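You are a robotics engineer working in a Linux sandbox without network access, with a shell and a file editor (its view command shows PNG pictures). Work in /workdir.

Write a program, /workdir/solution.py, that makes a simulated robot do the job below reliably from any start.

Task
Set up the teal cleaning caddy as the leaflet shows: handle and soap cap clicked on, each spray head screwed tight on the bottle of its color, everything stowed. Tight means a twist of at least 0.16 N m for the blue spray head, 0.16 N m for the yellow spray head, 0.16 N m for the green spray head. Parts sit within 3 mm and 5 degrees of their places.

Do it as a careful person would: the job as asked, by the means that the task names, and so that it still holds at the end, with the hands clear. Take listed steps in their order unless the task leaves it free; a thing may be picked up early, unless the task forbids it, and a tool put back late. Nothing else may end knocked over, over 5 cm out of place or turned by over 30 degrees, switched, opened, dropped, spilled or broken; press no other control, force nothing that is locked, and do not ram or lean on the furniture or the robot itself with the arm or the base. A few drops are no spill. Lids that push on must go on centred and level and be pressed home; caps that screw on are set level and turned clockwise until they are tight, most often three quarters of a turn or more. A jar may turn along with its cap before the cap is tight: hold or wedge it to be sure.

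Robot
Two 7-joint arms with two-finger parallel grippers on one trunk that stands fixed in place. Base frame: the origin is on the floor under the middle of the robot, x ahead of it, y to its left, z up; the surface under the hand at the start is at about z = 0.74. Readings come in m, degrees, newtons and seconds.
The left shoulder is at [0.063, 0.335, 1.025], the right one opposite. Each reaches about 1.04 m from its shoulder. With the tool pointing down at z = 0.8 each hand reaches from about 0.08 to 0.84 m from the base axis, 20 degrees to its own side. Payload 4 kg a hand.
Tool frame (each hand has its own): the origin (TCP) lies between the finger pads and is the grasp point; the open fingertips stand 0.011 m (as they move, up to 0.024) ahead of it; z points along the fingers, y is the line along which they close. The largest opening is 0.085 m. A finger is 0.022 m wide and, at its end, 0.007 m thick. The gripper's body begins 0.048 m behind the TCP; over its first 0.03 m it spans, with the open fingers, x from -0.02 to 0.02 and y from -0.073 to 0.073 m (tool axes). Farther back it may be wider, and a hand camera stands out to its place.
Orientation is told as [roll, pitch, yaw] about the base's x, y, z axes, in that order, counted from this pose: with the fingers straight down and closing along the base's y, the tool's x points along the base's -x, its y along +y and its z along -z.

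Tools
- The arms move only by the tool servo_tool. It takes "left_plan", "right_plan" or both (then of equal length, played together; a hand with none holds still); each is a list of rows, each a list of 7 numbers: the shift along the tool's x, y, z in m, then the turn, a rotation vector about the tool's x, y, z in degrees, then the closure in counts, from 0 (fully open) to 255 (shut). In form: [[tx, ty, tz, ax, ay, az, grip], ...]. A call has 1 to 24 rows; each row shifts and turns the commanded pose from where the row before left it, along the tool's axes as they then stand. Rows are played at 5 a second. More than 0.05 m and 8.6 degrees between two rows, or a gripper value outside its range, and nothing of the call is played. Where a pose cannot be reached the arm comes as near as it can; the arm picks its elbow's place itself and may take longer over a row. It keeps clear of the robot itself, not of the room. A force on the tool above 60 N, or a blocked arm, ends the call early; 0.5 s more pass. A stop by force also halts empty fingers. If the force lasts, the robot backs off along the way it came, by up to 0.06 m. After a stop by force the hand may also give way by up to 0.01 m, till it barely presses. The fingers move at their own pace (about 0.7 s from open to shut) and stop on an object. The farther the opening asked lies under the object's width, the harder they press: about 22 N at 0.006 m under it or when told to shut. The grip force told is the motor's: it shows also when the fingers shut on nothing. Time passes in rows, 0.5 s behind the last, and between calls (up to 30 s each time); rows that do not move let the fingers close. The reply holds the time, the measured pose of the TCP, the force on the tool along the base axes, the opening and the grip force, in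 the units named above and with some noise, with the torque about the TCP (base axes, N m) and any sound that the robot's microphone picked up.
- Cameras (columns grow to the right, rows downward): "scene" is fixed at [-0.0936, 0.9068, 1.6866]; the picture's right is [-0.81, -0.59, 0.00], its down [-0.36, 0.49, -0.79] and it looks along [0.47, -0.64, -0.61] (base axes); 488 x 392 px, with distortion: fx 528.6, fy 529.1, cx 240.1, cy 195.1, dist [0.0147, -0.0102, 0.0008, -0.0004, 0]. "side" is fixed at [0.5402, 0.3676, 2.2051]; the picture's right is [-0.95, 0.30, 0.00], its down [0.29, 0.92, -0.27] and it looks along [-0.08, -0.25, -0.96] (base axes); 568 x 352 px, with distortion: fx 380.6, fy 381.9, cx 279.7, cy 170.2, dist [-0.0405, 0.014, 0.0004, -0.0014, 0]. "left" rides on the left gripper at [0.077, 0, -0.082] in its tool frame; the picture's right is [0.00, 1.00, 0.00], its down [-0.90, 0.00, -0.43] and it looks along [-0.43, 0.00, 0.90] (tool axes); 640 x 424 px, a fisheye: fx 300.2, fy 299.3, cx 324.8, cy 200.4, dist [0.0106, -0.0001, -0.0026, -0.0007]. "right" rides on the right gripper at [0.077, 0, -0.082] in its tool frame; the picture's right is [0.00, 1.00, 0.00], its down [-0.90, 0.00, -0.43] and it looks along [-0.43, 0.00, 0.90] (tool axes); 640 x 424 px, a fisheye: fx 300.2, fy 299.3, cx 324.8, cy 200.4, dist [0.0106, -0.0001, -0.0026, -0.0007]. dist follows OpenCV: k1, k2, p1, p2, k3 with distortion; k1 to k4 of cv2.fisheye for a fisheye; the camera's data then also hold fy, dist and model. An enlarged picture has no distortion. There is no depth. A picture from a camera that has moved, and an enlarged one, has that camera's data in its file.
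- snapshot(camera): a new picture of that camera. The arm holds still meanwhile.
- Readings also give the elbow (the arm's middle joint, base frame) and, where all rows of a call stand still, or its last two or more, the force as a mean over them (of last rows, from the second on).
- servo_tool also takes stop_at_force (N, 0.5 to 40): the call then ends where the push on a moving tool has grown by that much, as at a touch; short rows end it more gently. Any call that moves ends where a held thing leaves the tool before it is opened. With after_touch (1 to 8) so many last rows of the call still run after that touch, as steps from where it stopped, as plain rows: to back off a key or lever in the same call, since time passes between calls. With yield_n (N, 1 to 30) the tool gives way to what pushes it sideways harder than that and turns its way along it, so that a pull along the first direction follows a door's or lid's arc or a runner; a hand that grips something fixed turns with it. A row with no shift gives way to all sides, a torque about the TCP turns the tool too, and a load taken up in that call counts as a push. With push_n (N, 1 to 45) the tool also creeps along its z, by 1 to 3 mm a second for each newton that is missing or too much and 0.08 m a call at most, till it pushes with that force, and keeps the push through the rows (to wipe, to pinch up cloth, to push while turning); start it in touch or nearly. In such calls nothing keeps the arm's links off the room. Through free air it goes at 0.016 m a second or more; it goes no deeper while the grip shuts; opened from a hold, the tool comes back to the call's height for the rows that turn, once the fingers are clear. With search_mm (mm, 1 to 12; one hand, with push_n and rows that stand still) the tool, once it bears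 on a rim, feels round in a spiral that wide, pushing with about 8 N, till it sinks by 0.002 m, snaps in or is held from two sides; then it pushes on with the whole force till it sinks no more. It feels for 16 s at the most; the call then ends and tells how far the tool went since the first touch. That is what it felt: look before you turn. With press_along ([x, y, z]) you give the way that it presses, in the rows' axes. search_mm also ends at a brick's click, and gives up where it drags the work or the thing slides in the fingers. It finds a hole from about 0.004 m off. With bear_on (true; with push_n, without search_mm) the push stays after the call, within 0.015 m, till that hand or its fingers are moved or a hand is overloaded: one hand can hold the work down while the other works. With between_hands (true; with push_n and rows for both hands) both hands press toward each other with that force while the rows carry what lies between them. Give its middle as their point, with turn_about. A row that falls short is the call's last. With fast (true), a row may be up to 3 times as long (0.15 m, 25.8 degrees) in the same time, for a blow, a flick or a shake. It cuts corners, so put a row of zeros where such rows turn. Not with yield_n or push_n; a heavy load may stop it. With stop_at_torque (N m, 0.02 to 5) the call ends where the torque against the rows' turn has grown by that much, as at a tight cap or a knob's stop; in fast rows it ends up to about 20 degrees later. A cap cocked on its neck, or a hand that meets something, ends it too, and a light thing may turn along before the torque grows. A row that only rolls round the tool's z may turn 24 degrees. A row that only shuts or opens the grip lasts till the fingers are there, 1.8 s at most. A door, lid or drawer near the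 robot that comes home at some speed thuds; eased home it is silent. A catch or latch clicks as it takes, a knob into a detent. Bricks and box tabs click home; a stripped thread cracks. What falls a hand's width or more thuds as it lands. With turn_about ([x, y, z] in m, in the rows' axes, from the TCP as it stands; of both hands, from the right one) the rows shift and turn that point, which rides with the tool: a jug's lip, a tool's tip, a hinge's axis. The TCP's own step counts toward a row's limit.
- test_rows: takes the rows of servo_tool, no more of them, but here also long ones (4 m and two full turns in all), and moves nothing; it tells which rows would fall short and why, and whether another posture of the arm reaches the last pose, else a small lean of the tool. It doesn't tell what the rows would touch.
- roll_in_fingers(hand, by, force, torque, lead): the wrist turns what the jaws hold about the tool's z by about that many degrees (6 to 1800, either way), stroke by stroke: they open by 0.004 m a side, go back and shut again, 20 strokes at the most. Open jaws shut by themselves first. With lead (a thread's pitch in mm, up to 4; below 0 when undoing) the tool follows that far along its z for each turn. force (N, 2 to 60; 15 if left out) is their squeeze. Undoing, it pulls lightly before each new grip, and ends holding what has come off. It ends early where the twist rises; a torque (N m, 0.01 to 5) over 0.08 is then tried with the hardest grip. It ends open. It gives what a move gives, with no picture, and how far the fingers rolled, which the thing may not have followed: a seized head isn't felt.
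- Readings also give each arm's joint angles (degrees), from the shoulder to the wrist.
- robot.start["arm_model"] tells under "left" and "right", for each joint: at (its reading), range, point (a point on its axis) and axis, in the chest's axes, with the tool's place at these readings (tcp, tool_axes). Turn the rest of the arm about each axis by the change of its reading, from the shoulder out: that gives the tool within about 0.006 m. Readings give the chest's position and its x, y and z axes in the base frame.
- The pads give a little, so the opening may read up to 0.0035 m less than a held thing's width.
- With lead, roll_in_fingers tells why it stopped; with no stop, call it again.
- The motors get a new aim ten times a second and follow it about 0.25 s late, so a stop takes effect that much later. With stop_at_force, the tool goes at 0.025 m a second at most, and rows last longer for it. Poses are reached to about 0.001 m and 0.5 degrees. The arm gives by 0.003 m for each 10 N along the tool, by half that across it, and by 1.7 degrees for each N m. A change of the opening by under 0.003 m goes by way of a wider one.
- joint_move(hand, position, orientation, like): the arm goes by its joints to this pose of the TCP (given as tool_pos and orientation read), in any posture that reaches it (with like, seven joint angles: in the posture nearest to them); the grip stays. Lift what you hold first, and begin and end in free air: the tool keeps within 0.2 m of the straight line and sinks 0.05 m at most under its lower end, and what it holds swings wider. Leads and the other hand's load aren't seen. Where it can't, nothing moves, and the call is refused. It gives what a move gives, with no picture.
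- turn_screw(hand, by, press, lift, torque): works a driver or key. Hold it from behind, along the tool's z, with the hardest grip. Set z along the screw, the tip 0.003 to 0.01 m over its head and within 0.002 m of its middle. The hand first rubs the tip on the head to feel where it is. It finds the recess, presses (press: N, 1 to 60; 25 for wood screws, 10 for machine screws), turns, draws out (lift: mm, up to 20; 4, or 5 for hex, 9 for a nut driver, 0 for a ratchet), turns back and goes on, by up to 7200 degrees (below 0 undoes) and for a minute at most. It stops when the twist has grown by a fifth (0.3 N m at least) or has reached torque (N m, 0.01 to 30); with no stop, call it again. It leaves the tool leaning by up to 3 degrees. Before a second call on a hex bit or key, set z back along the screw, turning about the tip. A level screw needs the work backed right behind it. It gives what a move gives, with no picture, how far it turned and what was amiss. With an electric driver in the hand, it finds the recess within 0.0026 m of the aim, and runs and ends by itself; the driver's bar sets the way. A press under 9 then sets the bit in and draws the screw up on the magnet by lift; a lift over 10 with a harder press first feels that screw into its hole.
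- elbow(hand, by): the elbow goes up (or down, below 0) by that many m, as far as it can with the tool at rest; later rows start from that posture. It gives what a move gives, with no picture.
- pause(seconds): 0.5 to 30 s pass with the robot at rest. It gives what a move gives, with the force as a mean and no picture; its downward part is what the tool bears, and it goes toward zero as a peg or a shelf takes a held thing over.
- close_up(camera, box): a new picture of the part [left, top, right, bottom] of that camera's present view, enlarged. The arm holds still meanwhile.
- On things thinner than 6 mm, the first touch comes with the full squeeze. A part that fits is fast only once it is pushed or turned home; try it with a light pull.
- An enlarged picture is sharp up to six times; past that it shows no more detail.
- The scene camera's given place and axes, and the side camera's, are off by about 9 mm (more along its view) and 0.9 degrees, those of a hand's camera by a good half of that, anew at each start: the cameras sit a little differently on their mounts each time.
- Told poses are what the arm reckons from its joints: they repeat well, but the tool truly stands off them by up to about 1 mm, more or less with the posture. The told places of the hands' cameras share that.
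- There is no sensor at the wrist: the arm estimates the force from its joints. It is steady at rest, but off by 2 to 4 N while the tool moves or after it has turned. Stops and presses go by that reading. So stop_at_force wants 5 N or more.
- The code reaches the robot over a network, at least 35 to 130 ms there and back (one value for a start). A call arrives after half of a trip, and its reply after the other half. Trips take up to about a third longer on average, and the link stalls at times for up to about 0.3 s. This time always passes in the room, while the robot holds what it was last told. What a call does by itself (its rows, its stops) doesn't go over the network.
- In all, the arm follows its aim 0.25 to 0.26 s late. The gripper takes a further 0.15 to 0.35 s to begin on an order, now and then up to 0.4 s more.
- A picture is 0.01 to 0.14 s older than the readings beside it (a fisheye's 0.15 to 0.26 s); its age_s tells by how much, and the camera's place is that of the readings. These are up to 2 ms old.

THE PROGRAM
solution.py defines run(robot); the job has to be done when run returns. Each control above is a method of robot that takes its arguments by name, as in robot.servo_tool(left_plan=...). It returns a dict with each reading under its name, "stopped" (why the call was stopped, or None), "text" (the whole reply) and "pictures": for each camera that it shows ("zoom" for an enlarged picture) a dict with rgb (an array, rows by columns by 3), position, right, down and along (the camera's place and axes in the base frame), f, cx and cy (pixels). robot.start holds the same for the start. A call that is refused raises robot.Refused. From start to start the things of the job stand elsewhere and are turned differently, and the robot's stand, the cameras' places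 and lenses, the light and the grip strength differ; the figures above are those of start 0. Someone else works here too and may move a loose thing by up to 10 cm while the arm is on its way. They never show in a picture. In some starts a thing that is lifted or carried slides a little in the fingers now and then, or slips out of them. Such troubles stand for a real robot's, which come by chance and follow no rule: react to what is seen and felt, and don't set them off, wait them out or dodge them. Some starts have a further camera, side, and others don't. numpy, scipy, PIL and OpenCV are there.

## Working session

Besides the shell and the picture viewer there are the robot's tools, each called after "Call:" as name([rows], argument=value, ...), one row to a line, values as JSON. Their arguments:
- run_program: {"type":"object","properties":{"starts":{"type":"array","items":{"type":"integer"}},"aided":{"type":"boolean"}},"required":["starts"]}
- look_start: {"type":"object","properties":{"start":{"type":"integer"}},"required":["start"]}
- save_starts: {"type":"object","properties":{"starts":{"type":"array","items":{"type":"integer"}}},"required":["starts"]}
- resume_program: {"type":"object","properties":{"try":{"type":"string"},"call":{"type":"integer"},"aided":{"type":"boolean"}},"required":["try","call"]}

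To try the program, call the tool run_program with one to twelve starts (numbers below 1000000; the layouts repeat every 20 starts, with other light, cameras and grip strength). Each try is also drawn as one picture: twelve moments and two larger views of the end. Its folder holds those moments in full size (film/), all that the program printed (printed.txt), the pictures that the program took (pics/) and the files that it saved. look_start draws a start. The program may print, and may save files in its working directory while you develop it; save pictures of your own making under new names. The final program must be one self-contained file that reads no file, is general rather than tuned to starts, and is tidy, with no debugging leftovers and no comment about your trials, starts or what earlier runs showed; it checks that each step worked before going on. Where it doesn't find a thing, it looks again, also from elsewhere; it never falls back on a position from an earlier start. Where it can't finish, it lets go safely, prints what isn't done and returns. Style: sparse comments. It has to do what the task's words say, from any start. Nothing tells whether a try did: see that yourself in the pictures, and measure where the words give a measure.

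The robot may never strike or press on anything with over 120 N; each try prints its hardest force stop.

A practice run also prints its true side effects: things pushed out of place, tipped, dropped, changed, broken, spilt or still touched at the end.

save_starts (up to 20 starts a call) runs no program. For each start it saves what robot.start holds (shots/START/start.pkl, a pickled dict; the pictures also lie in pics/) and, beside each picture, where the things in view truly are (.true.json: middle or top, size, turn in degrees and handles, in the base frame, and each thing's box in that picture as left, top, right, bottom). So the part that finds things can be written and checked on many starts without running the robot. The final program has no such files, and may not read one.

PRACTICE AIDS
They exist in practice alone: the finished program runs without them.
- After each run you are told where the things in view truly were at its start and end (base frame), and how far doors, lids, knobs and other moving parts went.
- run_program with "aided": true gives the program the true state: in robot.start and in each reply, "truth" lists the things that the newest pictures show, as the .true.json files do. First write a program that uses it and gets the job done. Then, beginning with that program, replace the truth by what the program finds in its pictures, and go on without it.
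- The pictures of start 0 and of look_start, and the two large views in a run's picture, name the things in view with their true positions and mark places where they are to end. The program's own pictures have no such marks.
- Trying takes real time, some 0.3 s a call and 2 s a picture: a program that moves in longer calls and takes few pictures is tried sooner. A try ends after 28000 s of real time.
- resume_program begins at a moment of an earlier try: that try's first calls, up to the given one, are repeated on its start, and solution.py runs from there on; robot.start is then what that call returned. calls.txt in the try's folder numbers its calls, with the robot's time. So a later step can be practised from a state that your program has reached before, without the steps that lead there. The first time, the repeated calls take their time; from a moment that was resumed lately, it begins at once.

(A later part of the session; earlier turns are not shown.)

```bash
cd /workdir && cat src/c_hand.py src/d_plan.py
```

```text
# ---------------------------------------------------------------- the hands

UPPER_ARM, FOREARM, WRIST = 0.4207, 0.3145, 0.3095
FULL_OPENING, MOST_ROLL = 0.085, 150


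class Trouble(Exception):
    """A step didn't work."""


def glide(start, goal, stride=0.04, swing=8):
    """Poses in row-sized steps, along a straight line and the short way round."""
    (lean_a, yaw_a), (lean_b, yaw_b) = lean_and_yaw(start @ DOWN), lean_and_yaw(goal @ DOWN)
    shift, lean, turn = goal[:3, 3] - start[:3, 3], lean_b - lean_a, wrap(yaw_b - yaw_a)
    count = int(max(norm(shift) / stride, np.hypot(turn, norm(lean)) / swing)) + 1
    return [frame(start[:3, 3] + f * shift, lean_a + f * lean) @ spin(yaw_a + f * turn) @ DOWN
            for f in np.arange(1, count + 1) / count]


def closure_for(opening):
    return int(np.clip(round(255 * (1 - opening / FULL_OPENING)), 0, 255))


class Hand:
    """One arm. The grasp is the tool's pose in the frame of the load, if there is one."""

    def __init__(self, robot, name):
        self.robot, self.name, self.side = robot, name, 1 if name == "left" else -1
        joints = robot.start["arm_model"][name]["point"]
        self.shoulder = np.add(robot.start["chest position"], (*joints[0][:2], joints[1][2]))
        self.mount, self.table = np.eye(4), None
        self.load, self.grasp, self.held, self.leeway = None, DOWN, None, 0
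        self.closure, self.sounds = 0, ""
        self.read(robot.start)
        self.aim = self.pose

    def read(self, reply):
        own = {key[len(self.name) + 1:]: value for key, value in reply.items() if key.startswith(self.name)}
        self.pose = frame(own["tool_pos"])
        self.pose[:3, :3] = Rotation.from_euler("xyz", own["orientation"], degrees=True).as_matrix() @ DOWN[:3, :3]
        self.width, self.elbow, self.joints = own["grip_width"], np.array(own["elbow"]), own["joint angles"]
        self.roll, self.squeeze = -self.side * self.joints[6], own["grasp_force"]
        self.sounds += str(reply.get("heard") or "")
        if self.load:
            self.load.pose = self.pose @ inv(self.grasp)

    @property
    def body(self):
        return Thing("hand", self.pose, gripper_shape(round(self.width * 1000)))

    @property
    def pads(self):
        return self.pose @ frame(UP * (finger_reach(self.width) - 0.008))

    def lost_load(self):
        return self.width < 0.003 or self.squeeze < 2

    def height_over(self, pose):
        return self.pose[2, 3] - pose[2, 3]

    def bearing(self, pose):
        return bearing_of(pose[:3, 3] - self.shoulder)

    def forearm(self, wrist):
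        """The forearm's frame at the wrist, with the elbow up: x under it, y level, z along it."""
        length, along = norm(wrist - self.shoulder), unit(wrist - self.shoulder)
        side, lead = unit(np.array([-along[1], along[0], 0])), (length ** 2 + FOREARM ** 2 - UPPER_ARM ** 2) / (2 * length)
        under, slope = np.cross(side, along), np.arccos(np.clip(lead / FOREARM, -1, 1))
        c, s = np.cos(slope), np.sin(slope)
        return np.r_[np.c_[c * under - s * along, side, c * along + s * under, wrist], [[0, 0, 0, 1]]]

    def posture(self, pose):
        """How far the wrist is from the shoulder, and how it is bent, rolled and swivelled."""
        wrist = carry(pose, -WRIST * UP)
        turn = self.forearm(wrist)[:3, :3].T @ pose[:3, :3]
        return norm(wrist - self.shoulder), lean_of(turn), bearing_of(turn[2]), bearing_of(turn[:, 2])

    def slack(self, pose):
        """How far the pose lies within reach, in m, whatever its roll."""
        length, bend, _, swivel = self.posture(pose)
        wrist = min(113 - bend, bend - 15, 135 - abs(swivel))
        return min(0.726 - length, length - 0.27, wrist / 400, self.side * pose[1, 3] + 0.26)

    def reaches(self, pose):
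        return self.slack(pose) >= 0 and abs(self.posture(pose)[2]) <= MOST_ROLL

    def within_reach(self, pose):
        """The pose, leant and then shifted as far as the arm needs."""
        inward = unit((self.shoulder - pose[:3, 3]) * (1, 1, 0))
        for pull, way in itertools.product(np.arange(0, 0.45, 0.005), (1, -1)):
            lean = min(pull, 0.12)
            near = turned(pose, way * np.degrees(lean / WRIST) * np.cross(UP, inward), pose[:3, 3])
            near[:3, 3] += way * (pull - lean) * inward
            if self.slack(near) >= 0:
                return near
        return pose

    def glide_round(self, start, goal):
        """Glides with the wrist going straight and its angles changing evenly, which keeps them in range."""
        a, b = (np.r_[carry(pose, -WRIST * UP), self.posture(pose)[1:]] for pose in (start, goal))
        a[4] = self.roll + wrap(a[4] - self.roll)
        count = int(max(norm(b[:3] - a[:3]) / 0.04, norm(b[3:] - a[3:]) / 7)) + 1
        return [self.forearm(np.array(wrist)) @ spin(swivel) @ frame(turn=(0, bend, 0)) @ spin(180 - roll) @ frame(UP * WRIST)
                for *wrist, bend, roll, swivel in np.linspace(a, b, count + 1)[1:-1]] + [goal]

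    def station(self, x, y, z, roll, pitch=0):
        heading = frame((x, y, z), (0, 0, self.bearing(frame((x, y, z)))))
        return heading @ frame(turn=(0, -pitch, 0)) @ spin(180 + roll) @ DOWN

    def pressing(self, pose, force):
        """The aim at which the springy arm, held up at the pose, presses straight down with that force."""
        push, along, place = -force * UP, pose[:3, 2], pose[:3, 3]
        shift, turn = 0.0002 * (push + (push @ along) * along), 0
        for joint, stiffness in ((self.shoulder, 1600), (self.elbow, 1600), (place - WRIST * along, 500)):
            bend = np.cross(place - joint, push) / stiffness
            shift, turn = shift + np.cross(bend, place - joint), turn + bend
        return frame(shift) @ turned(pose, np.degrees(turn), place)

    def play(self, poses, **options):
        """Takes the aim through the poses. Tells what stopped it, if anything."""
        steps = []
        for last, pose in zip([self.aim, *poses], poses):
            shift, turn = gap(last, pose)
            steps += [pose] if shift < 0.049 and turn < (25 if options.get("fast") else 8.5) else glide(last, pose, swing=6)
        for i in range(0, len(steps), 24):
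            rows = []
            for pose in steps[i:i + 24]:
                step, self.aim = inv(self.aim) @ pose, pose
                rows.append([*map(float, step[:3, 3]), *map(float, turn_of(step)), self.closure])
            reply = self.robot.servo_tool(**{f"{self.name}_plan": rows}, **options)
            self.read(reply)
            if reply["stopped"]:
                self.aim = self.pose
                return reply["stopped"]
        return None

    def follow(self, poses):
        """Moves through free air, and makes sure that the tool gets there."""
        goal = poses[-1]
        for _ in range(3):
            stopped = self.play(poses + [goal] * 2)
            if stopped:
                raise Trouble(stopped)
            shift, turn = gap(self.pose, goal)
            if shift < 0.001 and turn < 0.35:
                return
            self.aim, poses = self.pose, glide(self.pose, goal)
        if shift > 0.003 or turn > 1.5:
            raise Trouble(f"the {self.name} hand fell short by {shift:.3f} m and {turn:.0f} degrees")

    def move(self, goal, stride=0.02):
        self.follow(glide(self.aim, goal, stride=stride))

    def swing(self, goal):
        """Goes by the joints, into the posture with the elbow up."""
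        like = [-self.side * self.bearing(goal), 10, 0, 85, 0, 90, -self.side * self.posture(goal)[2]]
        angles = Rotation.from_matrix((goal @ DOWN)[:3, :3]).as_euler("xyz", degrees=True)
        try:
            self.read(self.robot.joint_move(hand=self.name, position=goal[:3, 3].tolist(), orientation=angles.tolist(),
                                            like=list(map(float, like))))
            self.aim = goal if gap(self.pose, goal)[0] < 0.002 else self.pose
        except self.robot.Refused:
            self.follow(self.glide_round(self.aim, goal))

    def feel(self, goal, force=8):
        """Moves slowly until it touches something. Tells whether it did."""
        return bool(self.play(glide(self.aim, goal, stride=0.005) + [goal], stop_at_force=force))

    def press(self, pose, force):
        aim = self.pressing(pose, force)
        return self.play(glide(self.aim, aim, stride=0.007) + [aim])

    def jaws(self, opening):
        self.closure = closure_for(opening)
        self.play([self.aim] * 3)

    def pinch(self, width, force):
        """Grips a thing that would crush, with about that force."""
        under = 0.0025
        for _ in range(3):
            self.jaws(width - 0.0007 - under)
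            if abs(self.squeeze - force) < 0.25 * force:
                break
            under *= np.clip(force / max(self.squeeze, 1), 0.5, 1.5)

    def look(self):
        return View(self.robot.snapshot(camera=self.name)["pictures"][self.name], self)


# ---------------------------------------------------------------- grasps and routes

def from_above(height, cost=0.0, shift=0, turn=0):
    """A grip: a frame at the fingertips, with z back toward the hand and y along the jaws, and its cost."""
    return [(spin(turn) @ frame((shift / 1000, 0, height / 1000)), cost)]


def from_side(height, depth, turns=(0,), rolls=(0, 180), cost=1.5):
    side = frame((-depth / 1000, 0, height / 1000), (0, 90, 0))
    return [(spin(turn) @ side @ spin(roll), cost) for turn in turns for roll in rolls]


GRIPS = {
    "handle": from_above(139) + from_side(151.5, 4.5, (90,), (90, -90)),
    "bottle": from_above(117) + from_side(128, 11) + from_side(75, 13, cost=1.8) + from_side(25, 13, cost=4),
    "head": (from_above(28) + from_above(28, turn=180) + from_side(40, 5) + from_side(47, -15, (180,))
             + from_side(53, 7, (90, -90), cost=4)),
    "box": (from_above(75) + from_above(85, 0.3) + from_above(76, 0.2, 18) + from_above(76, 0.2, -18)
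            + from_above(78, 0.8, turn=90) + from_above(86, 1.1, turn=90) + from_side(80, -15) + from_side(80, 8, (90,))
            + from_side(30, 8, (90,), cost=4)),
    "eraser": (from_above(74, turn=90) + from_above(74, 0.2) + from_above(83, 0.3, turn=90) + from_above(82, 0.6, 12, 90)
               + from_above(82, 0.6, -12, 90) + from_side(78, 6) + from_side(78, -5, (90,)) + from_side(25, 6, cost=4)),
    "soap": from_above(55) + from_above(90, 0.3) + from_side(68, 11) + from_side(20, 11, cost=4),
    "cap": from_above(4) + from_side(14, 8) + from_side(10, 8, rolls=(90, -90), cost=4),
    "roll": from_above(72) + from_above(81, 0.3) + from_side(80, 11) + from_side(25, 11, cost=4),
    "brush": from_above(60) + from_above(80, 0.4) + from_side(74, 11) + from_side(20, 9, cost=4),
}
PITCHES = range(-56, 57, 8)
NOZZLE_SWING = 115
HOVER = 0.025
CARRYING = (0.83, 0.865, 0.9, 0.93, 0.96, 1.03)

Place = collections.namedtuple("Place", "host seat entry")
Plan = collections.namedtuple("Plan", "hand tool grasp width opening")


def kind(name):
    return name.split()[-1]


def place_of(name):
    """Where a part belongs: on what, at which pose on that, and how far above this pose it first meets it."""
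    if kind(name) == "head":
        return Place(name.replace("head", "bottle"), frame(UP * 0.127), 0.109)
    if name == "soap cap":
        return Place("soap", frame(UP * 0.090), 0.012)
    x, y = {**ROUND_WELLS, **SQUARE_WELLS}[name][:2]
    return Place("caddy", frame((x / 1000, y / 1000, FLOOR)), 0.056 if name == "handle" else DECK - FLOOR)


def seatings(thing, host):
    """The poses at which the thing may be set in its place, each with a cost."""
    seat = host.pose @ place_of(thing.name).seat
    if kind(thing.name) == "head":
        return [((nozzle / 150) ** 2, seat @ spin(nozzle - 90)) for nozzle in range(-105, 106, 15)]
    return [(0, seat @ spin(turn)) for turn in range(0, 360, thing.shape.repeat or 15)]


def grasp_on(shape, grip, pitch):
    """The tool's pose in the thing's frame, and the thing's width between the pads."""
    skin, lean = carry(inv(grip), shape.skin), np.radians(pitch)
    bite = min(0.016, skin[:, 2].max() / 2)
    tips = frame(UP * (bite * np.cos(lean) + 0.008 * abs(np.sin(lean)))) @ DOWN @ frame(turn=(0, pitch, 0)) @ frame(UP * bite)
    x, y, z = carry(inv(tips), skin[skin[:, 2] > 0.002]).T
    between = np.sort(y[(abs(x) < 0.011) & (abs(z + 0.0185) < 0.0185)])
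    between = min(np.split(between, np.flatnonzero(np.diff(between) > 0.02) + 1), key=lambda part: abs(part.mean()))
    width = np.ptp(between)
    return grip @ tips @ frame((0, between.min() + width / 2, -finger_reach(width))), width


def hand_skin(opening):
    return gripper_shape(round(1000 * min(opening, FULL_OPENING))).skin


def way_out(tool):
    """The way along which an open hand leaves a thing: upward, as far as the lean of the jaws allows."""
    jaws = tool[:3, 1]
    return -tool[:3, 2] if abs(jaws[2]) > 0.7 else unit(UP - jaws[2] * jaws)


def backed(tool, by):
    return frame(by * way_out(tool)) @ tool


def hover_over(thing, tool):
    """How far the hand backs from the pose until its fingertips are clear of the thing."""
    return ((carry(thing.pose, thing.shape.corners) - carry(tool, UP * 0.024)) @ way_out(tool)).max() + HOVER


def lift_for(points, things, wanted=0.002):
    """How far the points have to rise to be free of the things."""
    return next((rise for rise in np.arange(0, 0.13, 0.004) if clearance(points + UP * rise, things, wanted) >= wanted), 0.13)


def room(tool, opening, things, backs=(0, 0.025, 0.05, 0.09), enough=0.012):
    """How much room the hand has at that pose and on its way to it."""
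    for back in backs:
        enough = clearance(carry(backed(tool, back), hand_skin(opening)), things, enough) if enough > 0 else enough
    return enough


def crowding(free):
    return np.inf if free < 0.0005 else 3 * (1 - free / 0.012) ** 3 + 0.3 * (1 - free / 0.012)


def strain(hand, tool, rise):
    """The cost of reaching a pose and the one that far above it."""
    lean = angle_between(tool[:3, 2], -UP)
    if lean > 100:
        return np.inf
    slack, roll = min(hand.slack(tool), hand.slack(raised(tool, rise))), abs(hand.posture(tool)[2])
    if slack < 0.002 or roll > MOST_ROLL:
        return np.inf
    wrist = (roll / MOST_ROLL) ** 6 + (roll / 400) ** 2 + lean / 120 + (lean / 50) ** 2
    return max(0, 1 - slack / 0.03) ** 2 + wrist + 2 * max(0, -hand.side * tool[1, 3]) + 3 * tool[2, 1] ** 2


def hidden(tool, thing, pose, others):
    """The share of the thing at that pose which the others hide from the hand's camera."""
    points, eye = carry(pose, thing.shape.points[:40]), carry(tool, CAMERA)
    return (cast(eye, points, others)[0] < norm(points - eye, axis=1) - 0.002).mean()


def cheapest(options, further):
    """The best of the options (cost, choice), with the dearer part of the cost worked out only as needed."""
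    best = np.inf, None
    for cost, choice in sorted(options, key=lambda option: option[0]):
        if cost >= best[0]:
            break
        more, result = further(choice)
        best = min(best, (cost + more, result), key=lambda option: option[0])
    return best


def reachings(hand, grasp, goals, entry):
    return [(cost + strain(hand, goal @ grasp, entry + 0.012), goal) for cost, goal in goals]


def best_goal(options, thing, grasp, width, others):
    def further(goal):
        above = raised(goal, 0.03)
        return crowding(room(goal @ grasp, width + 0.002, others)) + hidden(above @ grasp, thing, above, others), goal

    return cheapest(options, further)


def plan_move(hands, thing, goals, entry, lift, others):
    """Chooses the hand and the grasp that take a thing best to one of the goals. Gives the cost with them."""
    yields = kind(thing.name) == "head" and thing.tilt < 5  # a hanging head turns into line with the jaws
    turns = (0, 12, -12, 24, -24, 35, -35) if yields else np.arange(0, 360, thing.shape.repeat or 15)

    def take(tool, width):
        cost, opening = min((crowding(room(tool, width + play, others)) + cost, min(width + play, FULL_OPENING))
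                            for play, cost in ((0.03, 0), (0.012, 0.3)))
        if room(tool, opening, [thing], enough=0.001) < 0.001:
            return np.inf, None
        return cost + hidden(backed(tool, 0.04), thing, thing.pose, others), (tool, opening)

    def complete(choice):
        hand, grasp, width, starts, ends, least = choice
        first, start = cheapest(starts, lambda tool: take(tool, width))
        if not start:
            return np.inf, None
        return first + best_goal(ends, thing, grasp, width, others)[0] - least, Plan(hand, start[0], grasp, width, start[1])

    options = []
    for (grip, cost), pitch in itertools.product(GRIPS[kind(thing.name)], PITCHES):
        grasp, width = grasp_on(thing.shape, grip, pitch)
        tools = [thing.pose @ spin(turn) @ grasp for turn in turns]
        for hand in hands if width < FULL_OPENING - 0.003 else ():
            starts = [(strain(hand, tool, max(lift, 0.04)) + yields * (turn / 25) ** 2, tool) for turn, tool in zip(turns, tools)]
            least = min(cost for cost, _ in starts)
            if np.isfinite(least):
                ends = reachings(hand, grasp, goals, entry)
                least += min((cost for cost, _ in ends), default=np.inf)
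                options.append((cost + least, (hand, grasp, width, starts, ends, least)))
    return cheapest(options, complete)


def nozzle_turn(head, bottle):
    """How far the nozzle points away from outward, anticlockwise."""
    return wrap(bearing_of((inv(bottle.pose) @ head.pose)[:, 0]) + 90)


def plan_turning(hands, head, bottle, others):
    """Chooses the grasp that lets the head swing widest about its bottle. Gives it with the swing's ends."""
    now, body = nozzle_turn(head, bottle), head.shape.skin[head.shape.skin[:, 2] > -0.015]
    beside = [thing for thing in others if thing is not bottle]

    def swing(hand, grasp, clear):
        ends = []
        for step in (-5, 5):
            end = now
            while abs(end + step) <= max(NOZZLE_SWING, abs(end)):
                pose = head.pose @ spin(end + step - now)
                if not (hand.reaches(raised(pose @ grasp, 0.005)) and clear(pose)):
                    break
                end += step
            ends.append(end)
        return 60 / (ends[1] - ends[0] + 1) * 4 + max(ends[0], -ends[1], 0) / 20, ends

    def complete(choice):
        hand, grasp, width, least = choice
        points = np.r_[body, carry(grasp, hand_skin(width))] - 0.006 * UP
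        cost, ends = swing(hand, grasp, lambda pose: clearance(carry(pose, points), beside, 0.003) >= 0.003)
        plan = Plan(hand, head.pose @ grasp, grasp, width, width + 0.016)
        return cost - least + crowding(room(plan.tool, plan.opening, others)), (plan, ends)

    options = []
    for hand, turn, pitch in itertools.product(hands, (0, 180), PITCHES):
        grasp, width = grasp_on(head.shape, frame(UP * 0.0205) @ spin(turn), pitch)  # the fingertips bear on the collar
        tool = head.pose @ grasp
        if np.isfinite(strain(hand, tool, 0.04)):
            least = swing(hand, grasp, lambda pose: True)[0]
            options.append((least + abs(pitch) / 30 + 2 * max(0, -hand.side * tool[1, 3]), (hand, grasp, width, least)))
    return cheapest(options, complete)


def facing(target, away, height, bearing):
    """The pose at which the camera looks at the target, along that bearing and from that far off."""
    eye = np.r_[(target - away * spin(bearing)[:3, 0])[:2], height]
    lean = frame(turn=(0, 20 - angle_between(target - eye, -UP), 0))
    return frame(eye, (0, 0, bearing)) @ lean @ DOWN @ frame(-CAMERA)


def plan_route(hand, goal, things):
    """A way to the goal: up, across and down. A load goes no higher than it needs to."""
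    body = hand_skin(max(hand.width, FULL_OPENING * (1 - hand.closure / 255)))
    if hand.load:
        body = np.r_[body, carry(inv(hand.grasp), hand.load.shape.skin)]

    def climb(pose, height):
        rise = max(0, height - carry(pose, body)[:, 2].min())
        return [hand.within_reach(raised(pose, by)) for by in np.linspace(0, rise, int(rise / 0.035) + 2)[1:]]

    best = -np.inf, None
    for height in CARRYING if hand.load else (0.955, 1.03, 0.92, 0.89, 0.86):
        up, down = climb(hand.aim, height), climb(goal, height)[::-1]
        legs = up, [climb(pose, height)[-1] for pose in hand.glide_round(up[-1], down[0])], down[1:] + [goal]
        spare, last = 1, hand.aim
        for leg, margin in zip(legs, (0.008, 0.022, 0.008)):
            for pose in leg:
                for between in glide(last, pose, stride=0.015, swing=4) if spare > best[0] else ():
                    wanted = min(margin, 0.4 * gap(between, hand.aim)[0], 0.4 * gap(between, goal)[0])
                    if wanted > 0.002:
                        spare = min(spare, clearance(carry(between, body), things, wanted) / wanted)
                last = pose
        if spare > best[0] + 0.05:
            best = spare, [pose for leg in legs for pose in leg + leg[-1:]][:-1]
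        if best[0] > 0.95:
            break
    if best[0] < 0.12:
        raise Trouble(f"no clear way for the {hand.name} hand")
    return best[1]
```

```bash
cd /workdir && cat src/e_scene.py
```

```text
# ---------------------------------------------------------------- what is known of the table

PARTS = ("handle", *[f"{c} {part}" for part in ("bottle", "head") for c in COLOURS], "dryer box", "eraser", "soap",
         "soap cap", "bag roll", "brush")
SEARCH_ORDER = ("caddy", "handle", *[f"{c} {part}" for part in ("head", "bottle") for c in COLOURS], "dryer box",
                "soap", "bag roll", "brush", "leaflet", "eraser", "soap cap")
CLICKING = ("handle", "soap cap")
THREAD_PITCH, THREAD_DEPTH = 0.003, 0.006
FOUND, THERE = {"soap cap": 0.45}, {"caddy": 0.42}


def usual_stance(name):
    return frame(UP * (TABLE + {"head": 0.12, "handle": 0.006}.get(kind(name), 0)))


def around(spot, reach):
    return spot[0] - reach, spot[0] + reach, spot[1] - reach, spot[1] + reach


def likeliest(thing):
    """Of the poses that look alike, the one that is likeliest or easiest to handle."""
    pose, middle = thing.pose, thing.middle
    if thing.name == "eraser" and pose[:3, 2] @ (-0.5, 0, 1) < 0 or thing.name == "soap cap" and thing.tilt > 150:
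        pose = pose @ turned(np.eye(4), (180, 0, 0), thing.shape.middle)
    lean, _ = lean_and_yaw(pose)
    if norm(lean) < 3:
        return turned(pose, -lean, middle)
    return pose if thing.shape.repeat else pose @ spin(bearing_of(pose[2]))


class Scene:
    """Seats hold, for each part that is in its place, its host and its pose on that. Parts that have
    clicked or are screwed tight are fast. Of lost things the place isn't known."""

    def __init__(self, views):
        self.table = find_table(views)
        (near, right), (far, left) = self.table.shape.corners[:, :2].min(0), self.table.shape.corners[:, :2].max(0)
        self.area = near, far, right, left
        walls = [block((-500, 1500), (1000 * right - 200, 1000 * right - 80), (0, 2000)),
                 block((1000 * far + 20, 1000 * far + 200), 1500, (0, 2000))]
        self.walls = Thing("walls", np.eye(4), Shape(*[Piece("any", w, True) for w in walls], spacing=0.5))
        self.things = {name: Thing(name, np.eye(4)) for name in SHAPES}
        self.seats, self.racked, self.fast, self.lost = {}, {}, set(), set(SHAPES)
        for view in views:
            self.bound(view)

    def bound(self, view):
        view.off_table = ~view.covered(self.table)
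        return view

    def others(self, *but):
        gone = [thing for name in self.lost for thing in (self.things[name], *self.riders(self.things[name]))]
        return [thing for thing in self.things.values() if thing not in (*but, *gone)]

    def obstacles(self, *but):
        return self.others(*but) + [self.walls]

    def riders(self, host):
        direct = [self.things[name] for name, (on, _) in self.seats.items() if on is host]
        return direct + [rider for thing in direct for rider in self.riders(thing)]

    def seat(self, thing, host, seat):
        self.seats[thing.name] = host, seat
        self.shift(thing, host.pose @ seat)

    def shift(self, thing, pose):
        """Moves a thing with all that sits on it."""
        for rider in self.riders(thing):
            rider.pose = pose @ inv(thing.pose) @ rider.pose
        thing.pose = pose
        if thing.name in self.seats:
            host = self.seats[thing.name][0]
            self.seats[thing.name] = host, inv(host.pose) @ pose

    def add_racks(self):
        """Places the stand and the holder by the parts that they hold."""
        heads = [thing for thing in self.others() if kind(thing.name) == "head"]
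        racks = {"holder": ([self.things["handle"]], raised(self.things["handle"].pose, -0.006))}
        if len(heads) > 1:
            middle, along = np.mean([head.place for head in heads], axis=0), heads[-1].place - heads[0].place
            racks["stand"] = heads, frame((*middle[:2], TABLE), (0, 0, bearing_of(along) + 90))
        for name, (parts, pose) in racks.items():
            self.things[name].pose = pose
            self.lost.discard(name)
            self.racked.update({part.name: (self.things[name], inv(part.pose) @ pose) for part in parts})

    def note(self, thing, pose):
        """Takes in where a thing was found, and whether that is its place."""
        name = thing.name
        self.lost.discard(name)
        self.seats.pop(name, None)
        self.shift(thing, pose)
        if name in self.racked and thing.tilt < 1 and abs(thing.place[2] - usual_stance(name)[2, 3]) < 0.003:
            rack, beneath = self.racked[name]
            rack.pose = pose @ beneath
        if name in PARTS:
            place, screws = place_of(name), kind(name) == "head"
            off = inv(self.things[place.host].pose @ place.seat) @ pose
            (x, y, height), yaw = off[:3, 3], bearing_of(off[:, 0]) * bool(thing.shape.repeat)
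            square = thing.shape.repeat != 180 or abs(off[1, 0]) < 0.12
            if np.hypot(x, y) < 0.005 and -0.01 < height < (0.008 if name in CLICKING else 0.005) and thing.tilt < 6 and square:
                self.seat(thing, self.things[place.host], place.seat @ frame((x, y, height * screws), (0, 0, yaw)))
            if name not in self.seats or height > 0.0025 - THREAD_DEPTH * screws:
                self.fast.discard(name)

    def seek(self, name, area, views, anyhow=False):
        """Seeks a thing that stands as usual; with anyhow, also where it was, in its place, or fallen."""
        thing, finds = self.things[name], []
        self.lost.add(name)
        others = self.others()

        def try_at(pose, bonus):
            twin = Thing(name, pose)
            beside = others + [Thing(r.name, pose @ inv(thing.pose) @ r.pose) for r in self.riders(thing)]
            adjust(views, {twin: resting(twin)}, beside)
            finds.append((twin, support(twin, views, beside)[0] + bonus))

        if anyhow and thing.tilt < 1:
            try_at(thing.pose, 0.06)
        if anyhow and name in PARTS:
            try_at(self.things[place_of(name).host].pose @ place_of(name).seat, 0.06)
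        if max((score for _, score in finds), default=0) < 0.55:
            finds.append(search(name, usual_stance(name), area, views, others))
            if finds[-1][0] and self.riders(thing):
                try_at(finds[-1][0].pose, 0)
            if anyhow and name in PARTS:
                fallen, score = search_fallen(name, area, views, others)
                finds.append((fallen and Thing(name, likeliest(fallen)), score - 0.05))
        found, score = max(finds, key=lambda find: find[1])
        if score >= FOUND.get(name, 0.36):
            self.note(thing, found.pose)
        return name not in self.lost

    def measure(self, thing, views, least=0.4):
        """Measures a thing where it was last seen. Gives its support, and on how many points."""
        twin, others = Thing(thing.name, thing.pose), self.others(thing)
        adjust(views, {twin: resting(twin)}, others)
        score, count = support(twin, views, others)
        if score >= least:
            self.shift(thing, twin.pose)
        return score, count

    def review(self, views, loads):
        """Measures all that shows. What ought to show and doesn't is lost; what sits badly isn't in place."""
        for thing in self.others(*loads):
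            if thing.name == "caddy" or thing.name in PARTS and not self.riders(thing):
                score, count = self.measure(thing, views)
                if count > 100 and score < 0.22:
                    self.lost.add(thing.name)
                elif count > 100 and thing.name in self.seats:
                    twin, others = Thing(thing.name, thing.pose), self.others(thing)
                    adjust(views, {twin: unbound(twin)}, others)
                    if support(twin, views, others)[0] > max(score + 0.12, 0.45):
                        self.note(thing, twin.pose)

    def clearings(self, thing):
        """Poses in which a thing may be left on the table, each with a cost: best standing, else lying
        with its top toward the robot, at worst as it is."""
        near, far, right, left = self.area
        others = self.others(thing)
        taken = cKDTree(np.concatenate([carry(other.pose, other.shape.skin)[:, :2] for other in others]))
        topples = 60 * (kind(thing.name) in ("head", "handle"))
        leans = {(0, 0, 0): 2 * topples, (90, 0, 0): 20, (-90, 0, 0): 20, (0, 90, 0): 20 + topples, (0, -90, 0): 20 + topples}
        leans.setdefault(tuple(turn_of(thing.pose)), 150)
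        goals = []
        for side in (-0.3, 0, 0.3):
            spots = np.array(list(itertools.product(np.arange(near + 0.08, far - 0.1, 0.02), side + np.arange(-0.14, 0.15, 0.02))))
            free = np.minimum(taken.query(spots)[0], np.minimum(spots[:, 1] - right, left - spots[:, 1]))
            costs = 25 * np.maximum(thing.shape.radius + 0.05 - free, 0) + 4 * abs(spots[:, 0] - 0.5)
            for lean, yaw in itertools.product(leans, range(0, 360, 20)):
                pose = frame((*spots[costs.argmin()], 0), (0, 0, yaw)) @ frame(turn=lean) @ frame(-thing.shape.middle)
                pose = raised(pose, TABLE - carry(pose, thing.shape.corners)[:, 2].min())
                if clearance(carry(raised(pose, 0.01), thing.shape.skin), others, 0.008) >= 0.008:
                    goals.append((costs.min() + leans[lean] + 3 * pose[0, 2], pose))
        return goals
```

```bash
cd /workdir && cat src/f_job.py
```

```text
# ---------------------------------------------------------------- the job

STATIONS = ((0.38, 0.38, 1.13, 130, 0), (0.62, 0.2, 1.13, 130, 12), (0.6, 0.3, 1.12, 20, 0))
PECKS = [spin(way) @ frame((far, 0, 0)) @ spin(-way) for far, ways in ((0.0018, (0, 180, 60, 240, 120, 300)), (0.0035, (0, 180)))
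         for way in ways]
SWEEPS = [frame((0, across, 0), (0, 0, turn)) for turn in (0, 0.7, -0.7) for across in (0.002, -0.002)]
LIGHT_PUSH, FIRM_PUSH, TWIST = 10, 40, 0.18
MOST_TRIES = 7


class Missing(Trouble):
    """A thing has to be sought anew."""

    def __init__(self, thing, why="isn't where it was"):
        super().__init__(f"the {thing.name} {why}")
        self.thing = thing


class Job:
    def __init__(self, robot):
        self.robot, self.scene = robot, None
        self.hands = [Hand(robot, name) for name in ("left", "right")]
        self.busy, self.faint, self.checked = None, set(), False

    # ---- getting about

    def partner(self, hand):
        return self.hands[hand is self.hands[0]]

    def obstacles(self, hand):
        return self.scene.obstacles(hand.load) + [self.partner(hand).body]

    def travel(self, hand, goal):
        hand.follow(plan_route(hand, hand.within_reach(goal), self.obstacles(hand)))

    def park(self, hand):
        goal = hand.station(0.42, 0.52 if hand.side > 0 else max(self.scene.area[2] + 0.07, -0.52), 1.15, 0)
        self.travel(hand, goal)
        if abs(hand.joints[2]) > 30:
            hand.swing(goal)
        if hand is self.busy:
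            self.busy = None

    def call_on(self, hand):
        if self.busy and (self.busy is not hand or abs(hand.joints[2]) > 60):
            self.park(self.busy)
        self.busy = hand

    # ---- looking

    def look(self, hand):
        return self.scene.bound(hand.look())

    def survey(self):
        views = []
        for hand in self.hands:
            own, way = [View(self.robot.start["pictures"][hand.name], hand)], np.copysign(1, hand.roll)
            for x, y, z, roll, pitch in STATIONS:
                hand.swing(hand.station(x, hand.side * y, z, way * roll, pitch))
                own.append(hand.look())
            find_mount(own)
            views += own
        scene = self.scene = Scene(views)
        caddy = scene.things["caddy"]
        for hand in self.hands:
            hand.swing(hand.station(0.42, 0.45 * hand.side, 1.15, 0))
        for name in SEARCH_ORDER:
            if not scene.seek(name, scene.area, views):
                views += self.look_all_over()
                scene.seek(name, scene.area, views, anyhow=True)
            if name == "caddy" and name not in scene.lost:
                adjust(views, {caddy: resting(caddy)}, [], (3, 2, 2), self.hands)
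                scene.seek(name, around(caddy.place, 0.015), views)
            if name == "green head":
                scene.add_racks()

    def look_around(self, spot, count):
        """Views of a spot on the table from different sides, taken by a hand that is free."""
        target, things, taken, views = np.r_[spot[:2], TABLE + 0.04], self.scene.obstacles(), [], []
        marker = Thing("soap cap", frame(target))
        screens = [thing for thing in things if thing.name != "caddy"]

        def further(choice):
            free = room(choice[1], FULL_OPENING, things, (0,), 0.05)
            return crowding(free - 0.038) + 2 * hidden(choice[1], marker, marker.pose, screens), choice

        for _ in range(count):
            options = []
            for hand, away, bearing in itertools.product(self.hands, (0.16, 0.26, 0.4, 0.55), range(0, 360, 15)):
                tool = facing(target, away, 1.14, bearing)
                alike = sum(max(0, 1 - abs(wrap(bearing - other)) / 80) for other in taken)
                cost = strain(hand, tool, 0) + 3 * away + 4 * alike + 0.7 * (hand is not self.busy) + 4 * bool(hand.load)
                options.append((cost, (hand, tool, bearing)))
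            _, choice = cheapest(options, further)
            if not choice:
                raise Trouble("no way to get a look")
            hand, tool, bearing = choice
            self.call_on(hand)
            self.travel(hand, tool)
            taken.append(bearing)
            views.append(self.look(hand))
        return views

    def look_all_over(self):
        return [view for y in (-0.38, 0, 0.38) for view in self.look_around(np.array([0.55, y]), 2)]

    def find(self, thing):
        """Seeks a thing that isn't where it was, and all else that has moved: nearby first, then all over."""
        scene, spot, given_up = self.scene, thing.middle, self.scene.lost - {thing.name}
        scene.lost.add(thing.name)
        views = self.look_around(spot, 3)
        scene.review(views, [hand.load for hand in self.hands])
        for area in (around(spot, 0.22), scene.area):
            sought = [scene.things[name] for name in SEARCH_ORDER if name in scene.lost - given_up]
            if sought and area is scene.area:
                views += self.look_all_over()
            for other in sought:
                if scene.seek(other.name, area, views, anyhow=True) and other.tilt > 1:
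                    scene.seek(other.name, around(other.middle, 0.1), self.look_around(other.middle, 4), anyhow=True)
        if norm(thing.middle - spot) < 0.003:
            self.faint.add(thing.name)

    def confirm(self, thing, view):
        """Measures a thing, and makes sure that it is about where it was thought to be."""
        before, least = thing.middle, THERE.get(thing.name, 0.3) * (0.6 if thing.name in self.faint else 1)
        score, count = self.scene.measure(thing, [view], least)
        if score < least and count > 30:
            raise Missing(thing)
        if norm(thing.middle - before) > 0.008:
            raise Trouble(f"the {thing.name} has moved")

    def inspect(self, hand):
        """Shows the load to the other hand's camera, and measures how it sits in the fingers."""
        watcher, load = self.partner(hand), hand.load
        upright = frame((0.48, 0.05 * hand.side, 0.96 - load.shape.corners[:, 2].min()))
        tools = [pose @ spin(turn) @ hand.grasp for turn in range(0, 360, 5) for pose in (upright, raised(upright, -0.03))]
        tools.append(hand.station(0.48, 0.05 * hand.side, 1.12, 30))
        self.call_on(hand)
        self.travel(hand, min(tools, key=lambda tool: strain(hand, tool, 0) - 8 * abs(tool[1, 1]) + 12 * (tool is tools[-1])))
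        self.travel(watcher, facing(load.middle, 0.32, load.middle[2] + 0.1, 90 * hand.side))
        hand.held, across, fingers = self.look(hand), watcher.look(), hand.body
        self.park(watcher)
        self.check_load(hand)
        adjust([across], {fingers: (hand.pose, (0.0015,) * 3 + (0.01,) * 3)}, [load], (4, 2, 2))
        across.tool = hand.pose @ inv(fingers.pose) @ across.tool
        pose, score = fit_held(load, hand.pads, [hand.held, across], [hand.body])
        if score > 0.25:
            load.pose, hand.grasp = pose, inv(pose) @ hand.pose
        return score

    def check_load(self, hand, view=None):
        if hand.lost_load():
            raise Trouble(f"the {hand.load.name} slipped out")
        if view and slide_of(hand.load, hand.held, view, self.scene.others(hand.load)) > hand.leeway:
            hand.leeway *= 1.5
            raise Trouble(f"the {hand.load.name} has slid")

    # ---- taking and putting

    def take(self, thing, plan):
        if not plan:
            raise Missing(thing, "can't be taken where it seems to be")
        hand, grasp, back = plan.hand, inv(thing.pose) @ plan.tool, hover_over(thing, plan.tool)
        self.call_on(hand)
        hand.closure = closure_for(plan.opening)
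        self.travel(hand, backed(plan.tool, back))
        self.confirm(thing, self.look(hand))
        hand.play([hand.within_reach(backed(thing.pose @ grasp, back))])
        if hand.feel(thing.pose @ grasp, 10):
            raise Missing(thing)
        hand.follow([thing.pose @ grasp])
        self.confirm(thing, self.look(hand))
        if gap(thing.pose @ grasp, hand.aim)[0] > 0.0015:
            hand.move(thing.pose @ grasp)
        hand.pinch(plan.width, 12) if thing.name == "dryer box" else hand.jaws(0)
        if abs(hand.width - plan.width) > 0.004:
            raise Missing(thing)
        off = carry(inv(hand.pose), (thing.pose @ grasp)[:3, 3]) * (1, 0, 1)
        hand.load, hand.grasp, self.checked = thing, plan.grasp @ frame(-off), False
        thing.pose = hand.pose @ inv(hand.grasp)
        self.scene.seats.pop(thing.name, None)
        self.scene.racked.pop(thing.name, None)
        return hand

    def pick_up(self, thing):
        """Takes a thing so that it can go to its place, or else so that it can be set down better."""
        scene, place = self.scene, place_of(thing.name)
        others = scene.obstacles(thing)
        lift = max(0.02, lift_for(carry(thing.pose, thing.shape.skin), others) + 0.008)
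        _, plan = plan_move(self.hands, thing, seatings(thing, scene.things[place.host]), place.entry, lift, others)
        hand = self.take(thing, plan or plan_move(self.hands, thing, scene.clearings(thing), HOVER, lift, others)[1])
        hand.held, hand.leeway = self.look(hand), 0.0012
        hand.move(raised(hand.aim, lift))
        return hand

    def goal_for(self, hand, goals, entry):
        options = reachings(hand, hand.grasp, goals, entry)
        return best_goal(options, hand.load, hand.grasp, hand.width, self.scene.obstacles(hand.load))[1]

    def let_go(self, hand):
        thing, hand.load, hand.grasp = hand.load, None, DOWN
        hand.jaws(hand.width + 0.007)
        hand.move(hand.within_reach(backed(hand.aim, hover_over(thing, hand.aim))))

    def release(self, hand, host, seat):
        """Lets go of the load, which sits on the host, and looks whether it stays there."""
        thing, scene = hand.load, self.scene
        scene.seat(thing, host, seat)
        self.let_go(hand)
        view = self.look(hand)
        scene.measure(scene.things["caddy"], [view])
        for bottle in scene.riders(scene.things["caddy"]):
            if kind(bottle.name) == "bottle" and bottle is not thing and not scene.riders(bottle):
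                scene.measure(bottle, [view], 0.45)
        score, count = scene.measure(thing, [view])
        if count > 40 and score < 0.25:
            raise Missing(thing)

    def set_aside(self, hand):
        thing, goal = hand.load, self.goal_for(hand, self.scene.clearings(hand.load), HOVER)
        if goal is None:
            raise Trouble(f"no room to set the {thing.name} down")
        self.call_on(hand)
        self.travel(hand, raised(goal @ hand.grasp, HOVER))
        self.lower(hand)
        self.find(thing)

    def lower(self, hand):
        """Lowers the load until it touches, and leaves it there."""
        hand.feel(raised(hand.aim, TABLE - 0.008 - carry(hand.load.pose, hand.load.shape.corners)[:, 2].min()))
        hand.play([hand.pose])
        self.let_go(hand)

    def put(self, hand, host, seat, entry):
        thing, scene, screws = hand.load, self.scene, kind(hand.load.name) == "head"
        over, near = ((0.006, 0, entry + 0.012), UP * 0.016) if screws else (UP * (entry + HOVER), UP * (entry + 0.006))
        inside = 0.0065 if screws else min(0.015, entry - 0.0025)

        def tool_at(stop):
            return host.pose @ seat @ frame(stop) @ hand.grasp

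        def aim_at(stop):
            view = self.look(hand)
            self.confirm(scene.things["caddy"], view)
            if host.name != "caddy":
                scene.measure(host, [view])
            self.check_load(hand, view)
            hand.move(hand.within_reach(tool_at(stop)))

        self.call_on(hand)
        self.travel(hand, tool_at(over))
        aim_at(over)
        if hand.feel(tool_at(near)) and gap(hand.pose, tool_at(near))[0] > 0.01 * screws:
            raise Trouble(f"the {thing.name} met something")
        hand.follow([hand.aim])
        aim_at(near)
        nudges, hop = (SWEEPS, -0.001) if thing.name == "handle" else (PECKS, 0.004)
        for nudge in [np.eye(4), *nudges]:
            home = host.pose @ seat @ nudge @ hand.grasp
            if nudge[:2, 3].any():
                hand.play([raised(pose, hand.height_over(pose) + hop) for pose in (hand.pose, hand.pose, home, home, home)])
            hand.feel(raised(home, -0.003))
            if hand.height_over(home) < inside:
                break
        else:
            raise Trouble(f"the {thing.name} didn't go in")
        if thing.name in CLICKING:
            self.press_home(hand, home)
        hand.play([raised(home, hand.height_over(home))])
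        self.release(hand, host, seat if thing.shape.repeat else place_of(thing.name).seat)

    def press_home(self, hand, home):
        for force in (10, 20, 32):
            if "snap" not in hand.sounds:
                hand.press(raised(home, hand.height_over(home)), force)
        if "snap" in hand.sounds:
            self.scene.fast.add(hand.load.name)

    # ---- the steps

    def fit(self, name):
        scene, place = self.scene, place_of(name)
        thing, host = scene.things[name], scene.things[place.host]
        hand = next((hand for hand in self.hands if hand.load is thing), None)
        again, found = bool(hand), thing.pose
        hand = hand or self.pick_up(thing)
        if again or lean_of(found) > 5 or thing.shape.repeat and abs(found[:3, 0] @ thing.pose[:3, 0]) < 0.99:
            self.inspect(hand)
        goal = self.goal_for(hand, seatings(thing, host), place.entry)
        if goal is None:
            self.set_aside(hand)
        else:
            self.put(hand, host, inv(host.pose) @ goal, place.entry)

    def click(self, name):
        """Presses a part that sits in its place. One that bears the hardest push without sinking is home."""
        scene, thing = self.scene, self.scene.things[name]
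        host, seat = scene.seats[name]
        hand = self.take(thing, plan_move(self.hands, thing, seatings(thing, host), 0, 0, scene.obstacles(thing))[1])
        self.press_home(hand, hand.aim)
        hand.play([hand.pose])
        scene.fast.add(name)
        self.release(hand, host, seat)

    def stroke(self, hand, axis, start, end, force, **options):
        """Turns the head about the axis, bearing down on it. Tells whether the twist stopped it."""
        turns = np.linspace(start, end, int(abs(end - start) / (15 if options.get("fast") else 3)) + 2)
        sinking = THREAD_PITCH / 360 * (0 < force < FIRM_PUSH)
        poses = [hand.pressing(raised(axis, sinking * (turn - start)) @ spin(turn) @ hand.grasp, force) for turn in turns]
        if gap(hand.aim, poses[0])[0] > 0.001:
            poses = glide(hand.aim, poses[0], stride=0.008) + poses
        stopped = hand.play(poses + poses[-1:], **options)
        self.check_load(hand)
        return "torque" in (stopped or "")

    def tighten(self, name):
        """Works the head like a ratchet: pressed down, the bottle stands; lifted, it turns back with the head.
        The head is tight when it has sunk by the thread's depth and bears the twist."""
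        scene, place = self.scene, place_of(name)
        head, bottle = scene.things[name], scene.things[place.host]
        plan, (low, high) = plan_turning(self.hands, head, bottle, scene.obstacles(head))[1] or (None, (0, 0))
        hand, touch = self.take(head, plan), (bottle.pose @ place.seat)[2, 3]
        well = scene.things["caddy"].pose @ place_of(bottle.name).seat
        outward, last = np.clip(0, low, high), np.clip(0, low, max(low, high - 45))

        def turn(end, force=0, rise=0.0, **options):
            axis = raised(bottle.pose, head.place[2] - bottle.place[2] + rise) @ spin(-90)
            return self.stroke(hand, axis, nozzle_turn(head, bottle), end, force, **options)

        def wind_to(end):
            height = head.place[2]
            scene.shift(bottle, well)
            turn(end, rise=0.004, fast=True)
            head.pose = raised(head.pose, height - head.place[2])

        worth_it = high - low >= 60 or abs(nozzle_turn(head, bottle) - outward) < 10
        turn(high if worth_it else outward, fast=True)
        owed, push, tight = 840, FIRM_PUSH, False
        for _ in range(80 * worth_it):
            depth, now = touch - head.place[2], nozzle_turn(head, bottle)
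            if owed <= 0:
                wind_to(min(high, last + 45))
                turn(nozzle_turn(head, bottle), push)
                tight = turn(last, push, stop_at_torque=TWIST) and depth > 0.8 * THREAD_DEPTH
                owed, push = 150, push + 2
                if tight or push > FIRM_PUSH + 8:
                    break
            elif now - low < min(45, (high - low) / 2):
                wind_to(high)
            else:
                end = max(low, now - max(owed, 30))
                turn(end, LIGHT_PUSH if owed > 400 and depth < THREAD_DEPTH / 2 else push, fast=True)
                owed -= now - end + 1
        if tight:
            scene.fast.add(name)
            turn(last, FIRM_PUSH, fast=True)
            turn(last)
        if abs(nozzle_turn(head, bottle) - outward) > 3:
            wind_to(outward)
        turn(outward)
        self.release(hand, bottle, raised(place.seat, max(head.place[2] - touch, -THREAD_DEPTH)) @ spin(outward - 90))

    def check(self, name):
        """Looks the finished caddy over from all sides."""
        self.scene.review(self.look_around(self.scene.things[name].place, 4), [])
        self.checked = True

    def search_for(self, name):
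        self.find(self.scene.things[name])

    def steps_left(self):
        scene = self.scene
        for name in ("caddy", *PARTS):
            if name in scene.lost:
                yield self.search_for, name
            elif name == "caddy":
                continue
            elif name not in scene.seats:
                yield self.fit, name
            elif name not in scene.fast and (name in CLICKING or kind(name) == "head"):
                yield self.click if name in CLICKING else self.tighten, name
        if not self.checked:
            yield self.check, "caddy"

    def can_begin(self, step, name):
        if step in (self.search_for, self.check):
            return True
        host = place_of(name).host
        return not {"caddy", host} & self.scene.lost and (host == "caddy" or host in self.scene.seats)

    def recover(self, step, trouble):
        """Gets the hand free, and seeks what has gone missing."""
        hand = self.busy
        if hand:
            hand.aim, thing = hand.pose, hand.load
            if thing and (hand.lost_load() or step != self.fit):
                hand.load, hand.grasp, trouble = None, DOWN, Missing(thing)
            if hand.load:
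                points = np.r_[carry(thing.pose, thing.shape.skin), carry(hand.pose, hand_skin(hand.width))]
                hand.move(hand.within_reach(raised(hand.pose, lift_for(points, self.obstacles(hand), 0.015))))
            else:
                if hand.squeeze > 3:
                    hand.jaws(hand.width + 0.012)
                if room(hand.pose, hand.width, self.obstacles(hand), (0,), 0.06) < 0.06:
                    hand.move(hand.within_reach(backed(hand.pose, 0.06)))
        if isinstance(trouble, Missing):
            self.find(trouble.thing)

    def empty_hands(self, but=None):
        for hand in self.hands:
            if hand.load and hand.load.name != but:
                with contextlib.suppress(Trouble):
                    self.set_aside(hand)
                if hand.load:
                    self.lower(hand)

    def work(self):
        """Tries each step a few times. Tells whether any worked."""
        tries, before = collections.Counter(), len(self.scene.seats) + len(self.scene.fast)
        while step := next((s for s in self.steps_left() if tries[s] < MOST_TRIES and self.can_begin(*s)), None):
            tries[step] += 2 if step[0] in (self.search_for, self.tighten) else 1
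            try:
                self.empty_hands(but=step[1])
                step[0](step[1])
            except Trouble as trouble:
                with contextlib.suppress(Trouble):
                    self.recover(step[0], trouble)
            for hand in self.hands:
                if "pop" in hand.sounds:
                    self.scene.fast -= set(CLICKING)
                hand.sounds = ""
        return len(self.scene.seats) + len(self.scene.fast) > before

    def run(self):
        try:
            self.survey()
            for _ in range(3):  # what was hemmed in may be free once the rest is stowed
                if not self.work():
                    break
            self.empty_hands()
            for hand in self.hands:
                self.park(hand)
        except Trouble as trouble:
            print(f"Stopped: {trouble}.")
        left = [name for _, name in self.steps_left() if name != "caddy"] if self.scene else PARTS
        print(f"Not done: {', '.join(left)}." if left else "The caddy is set up.")


def run(robot):
    Job(robot).run()
```

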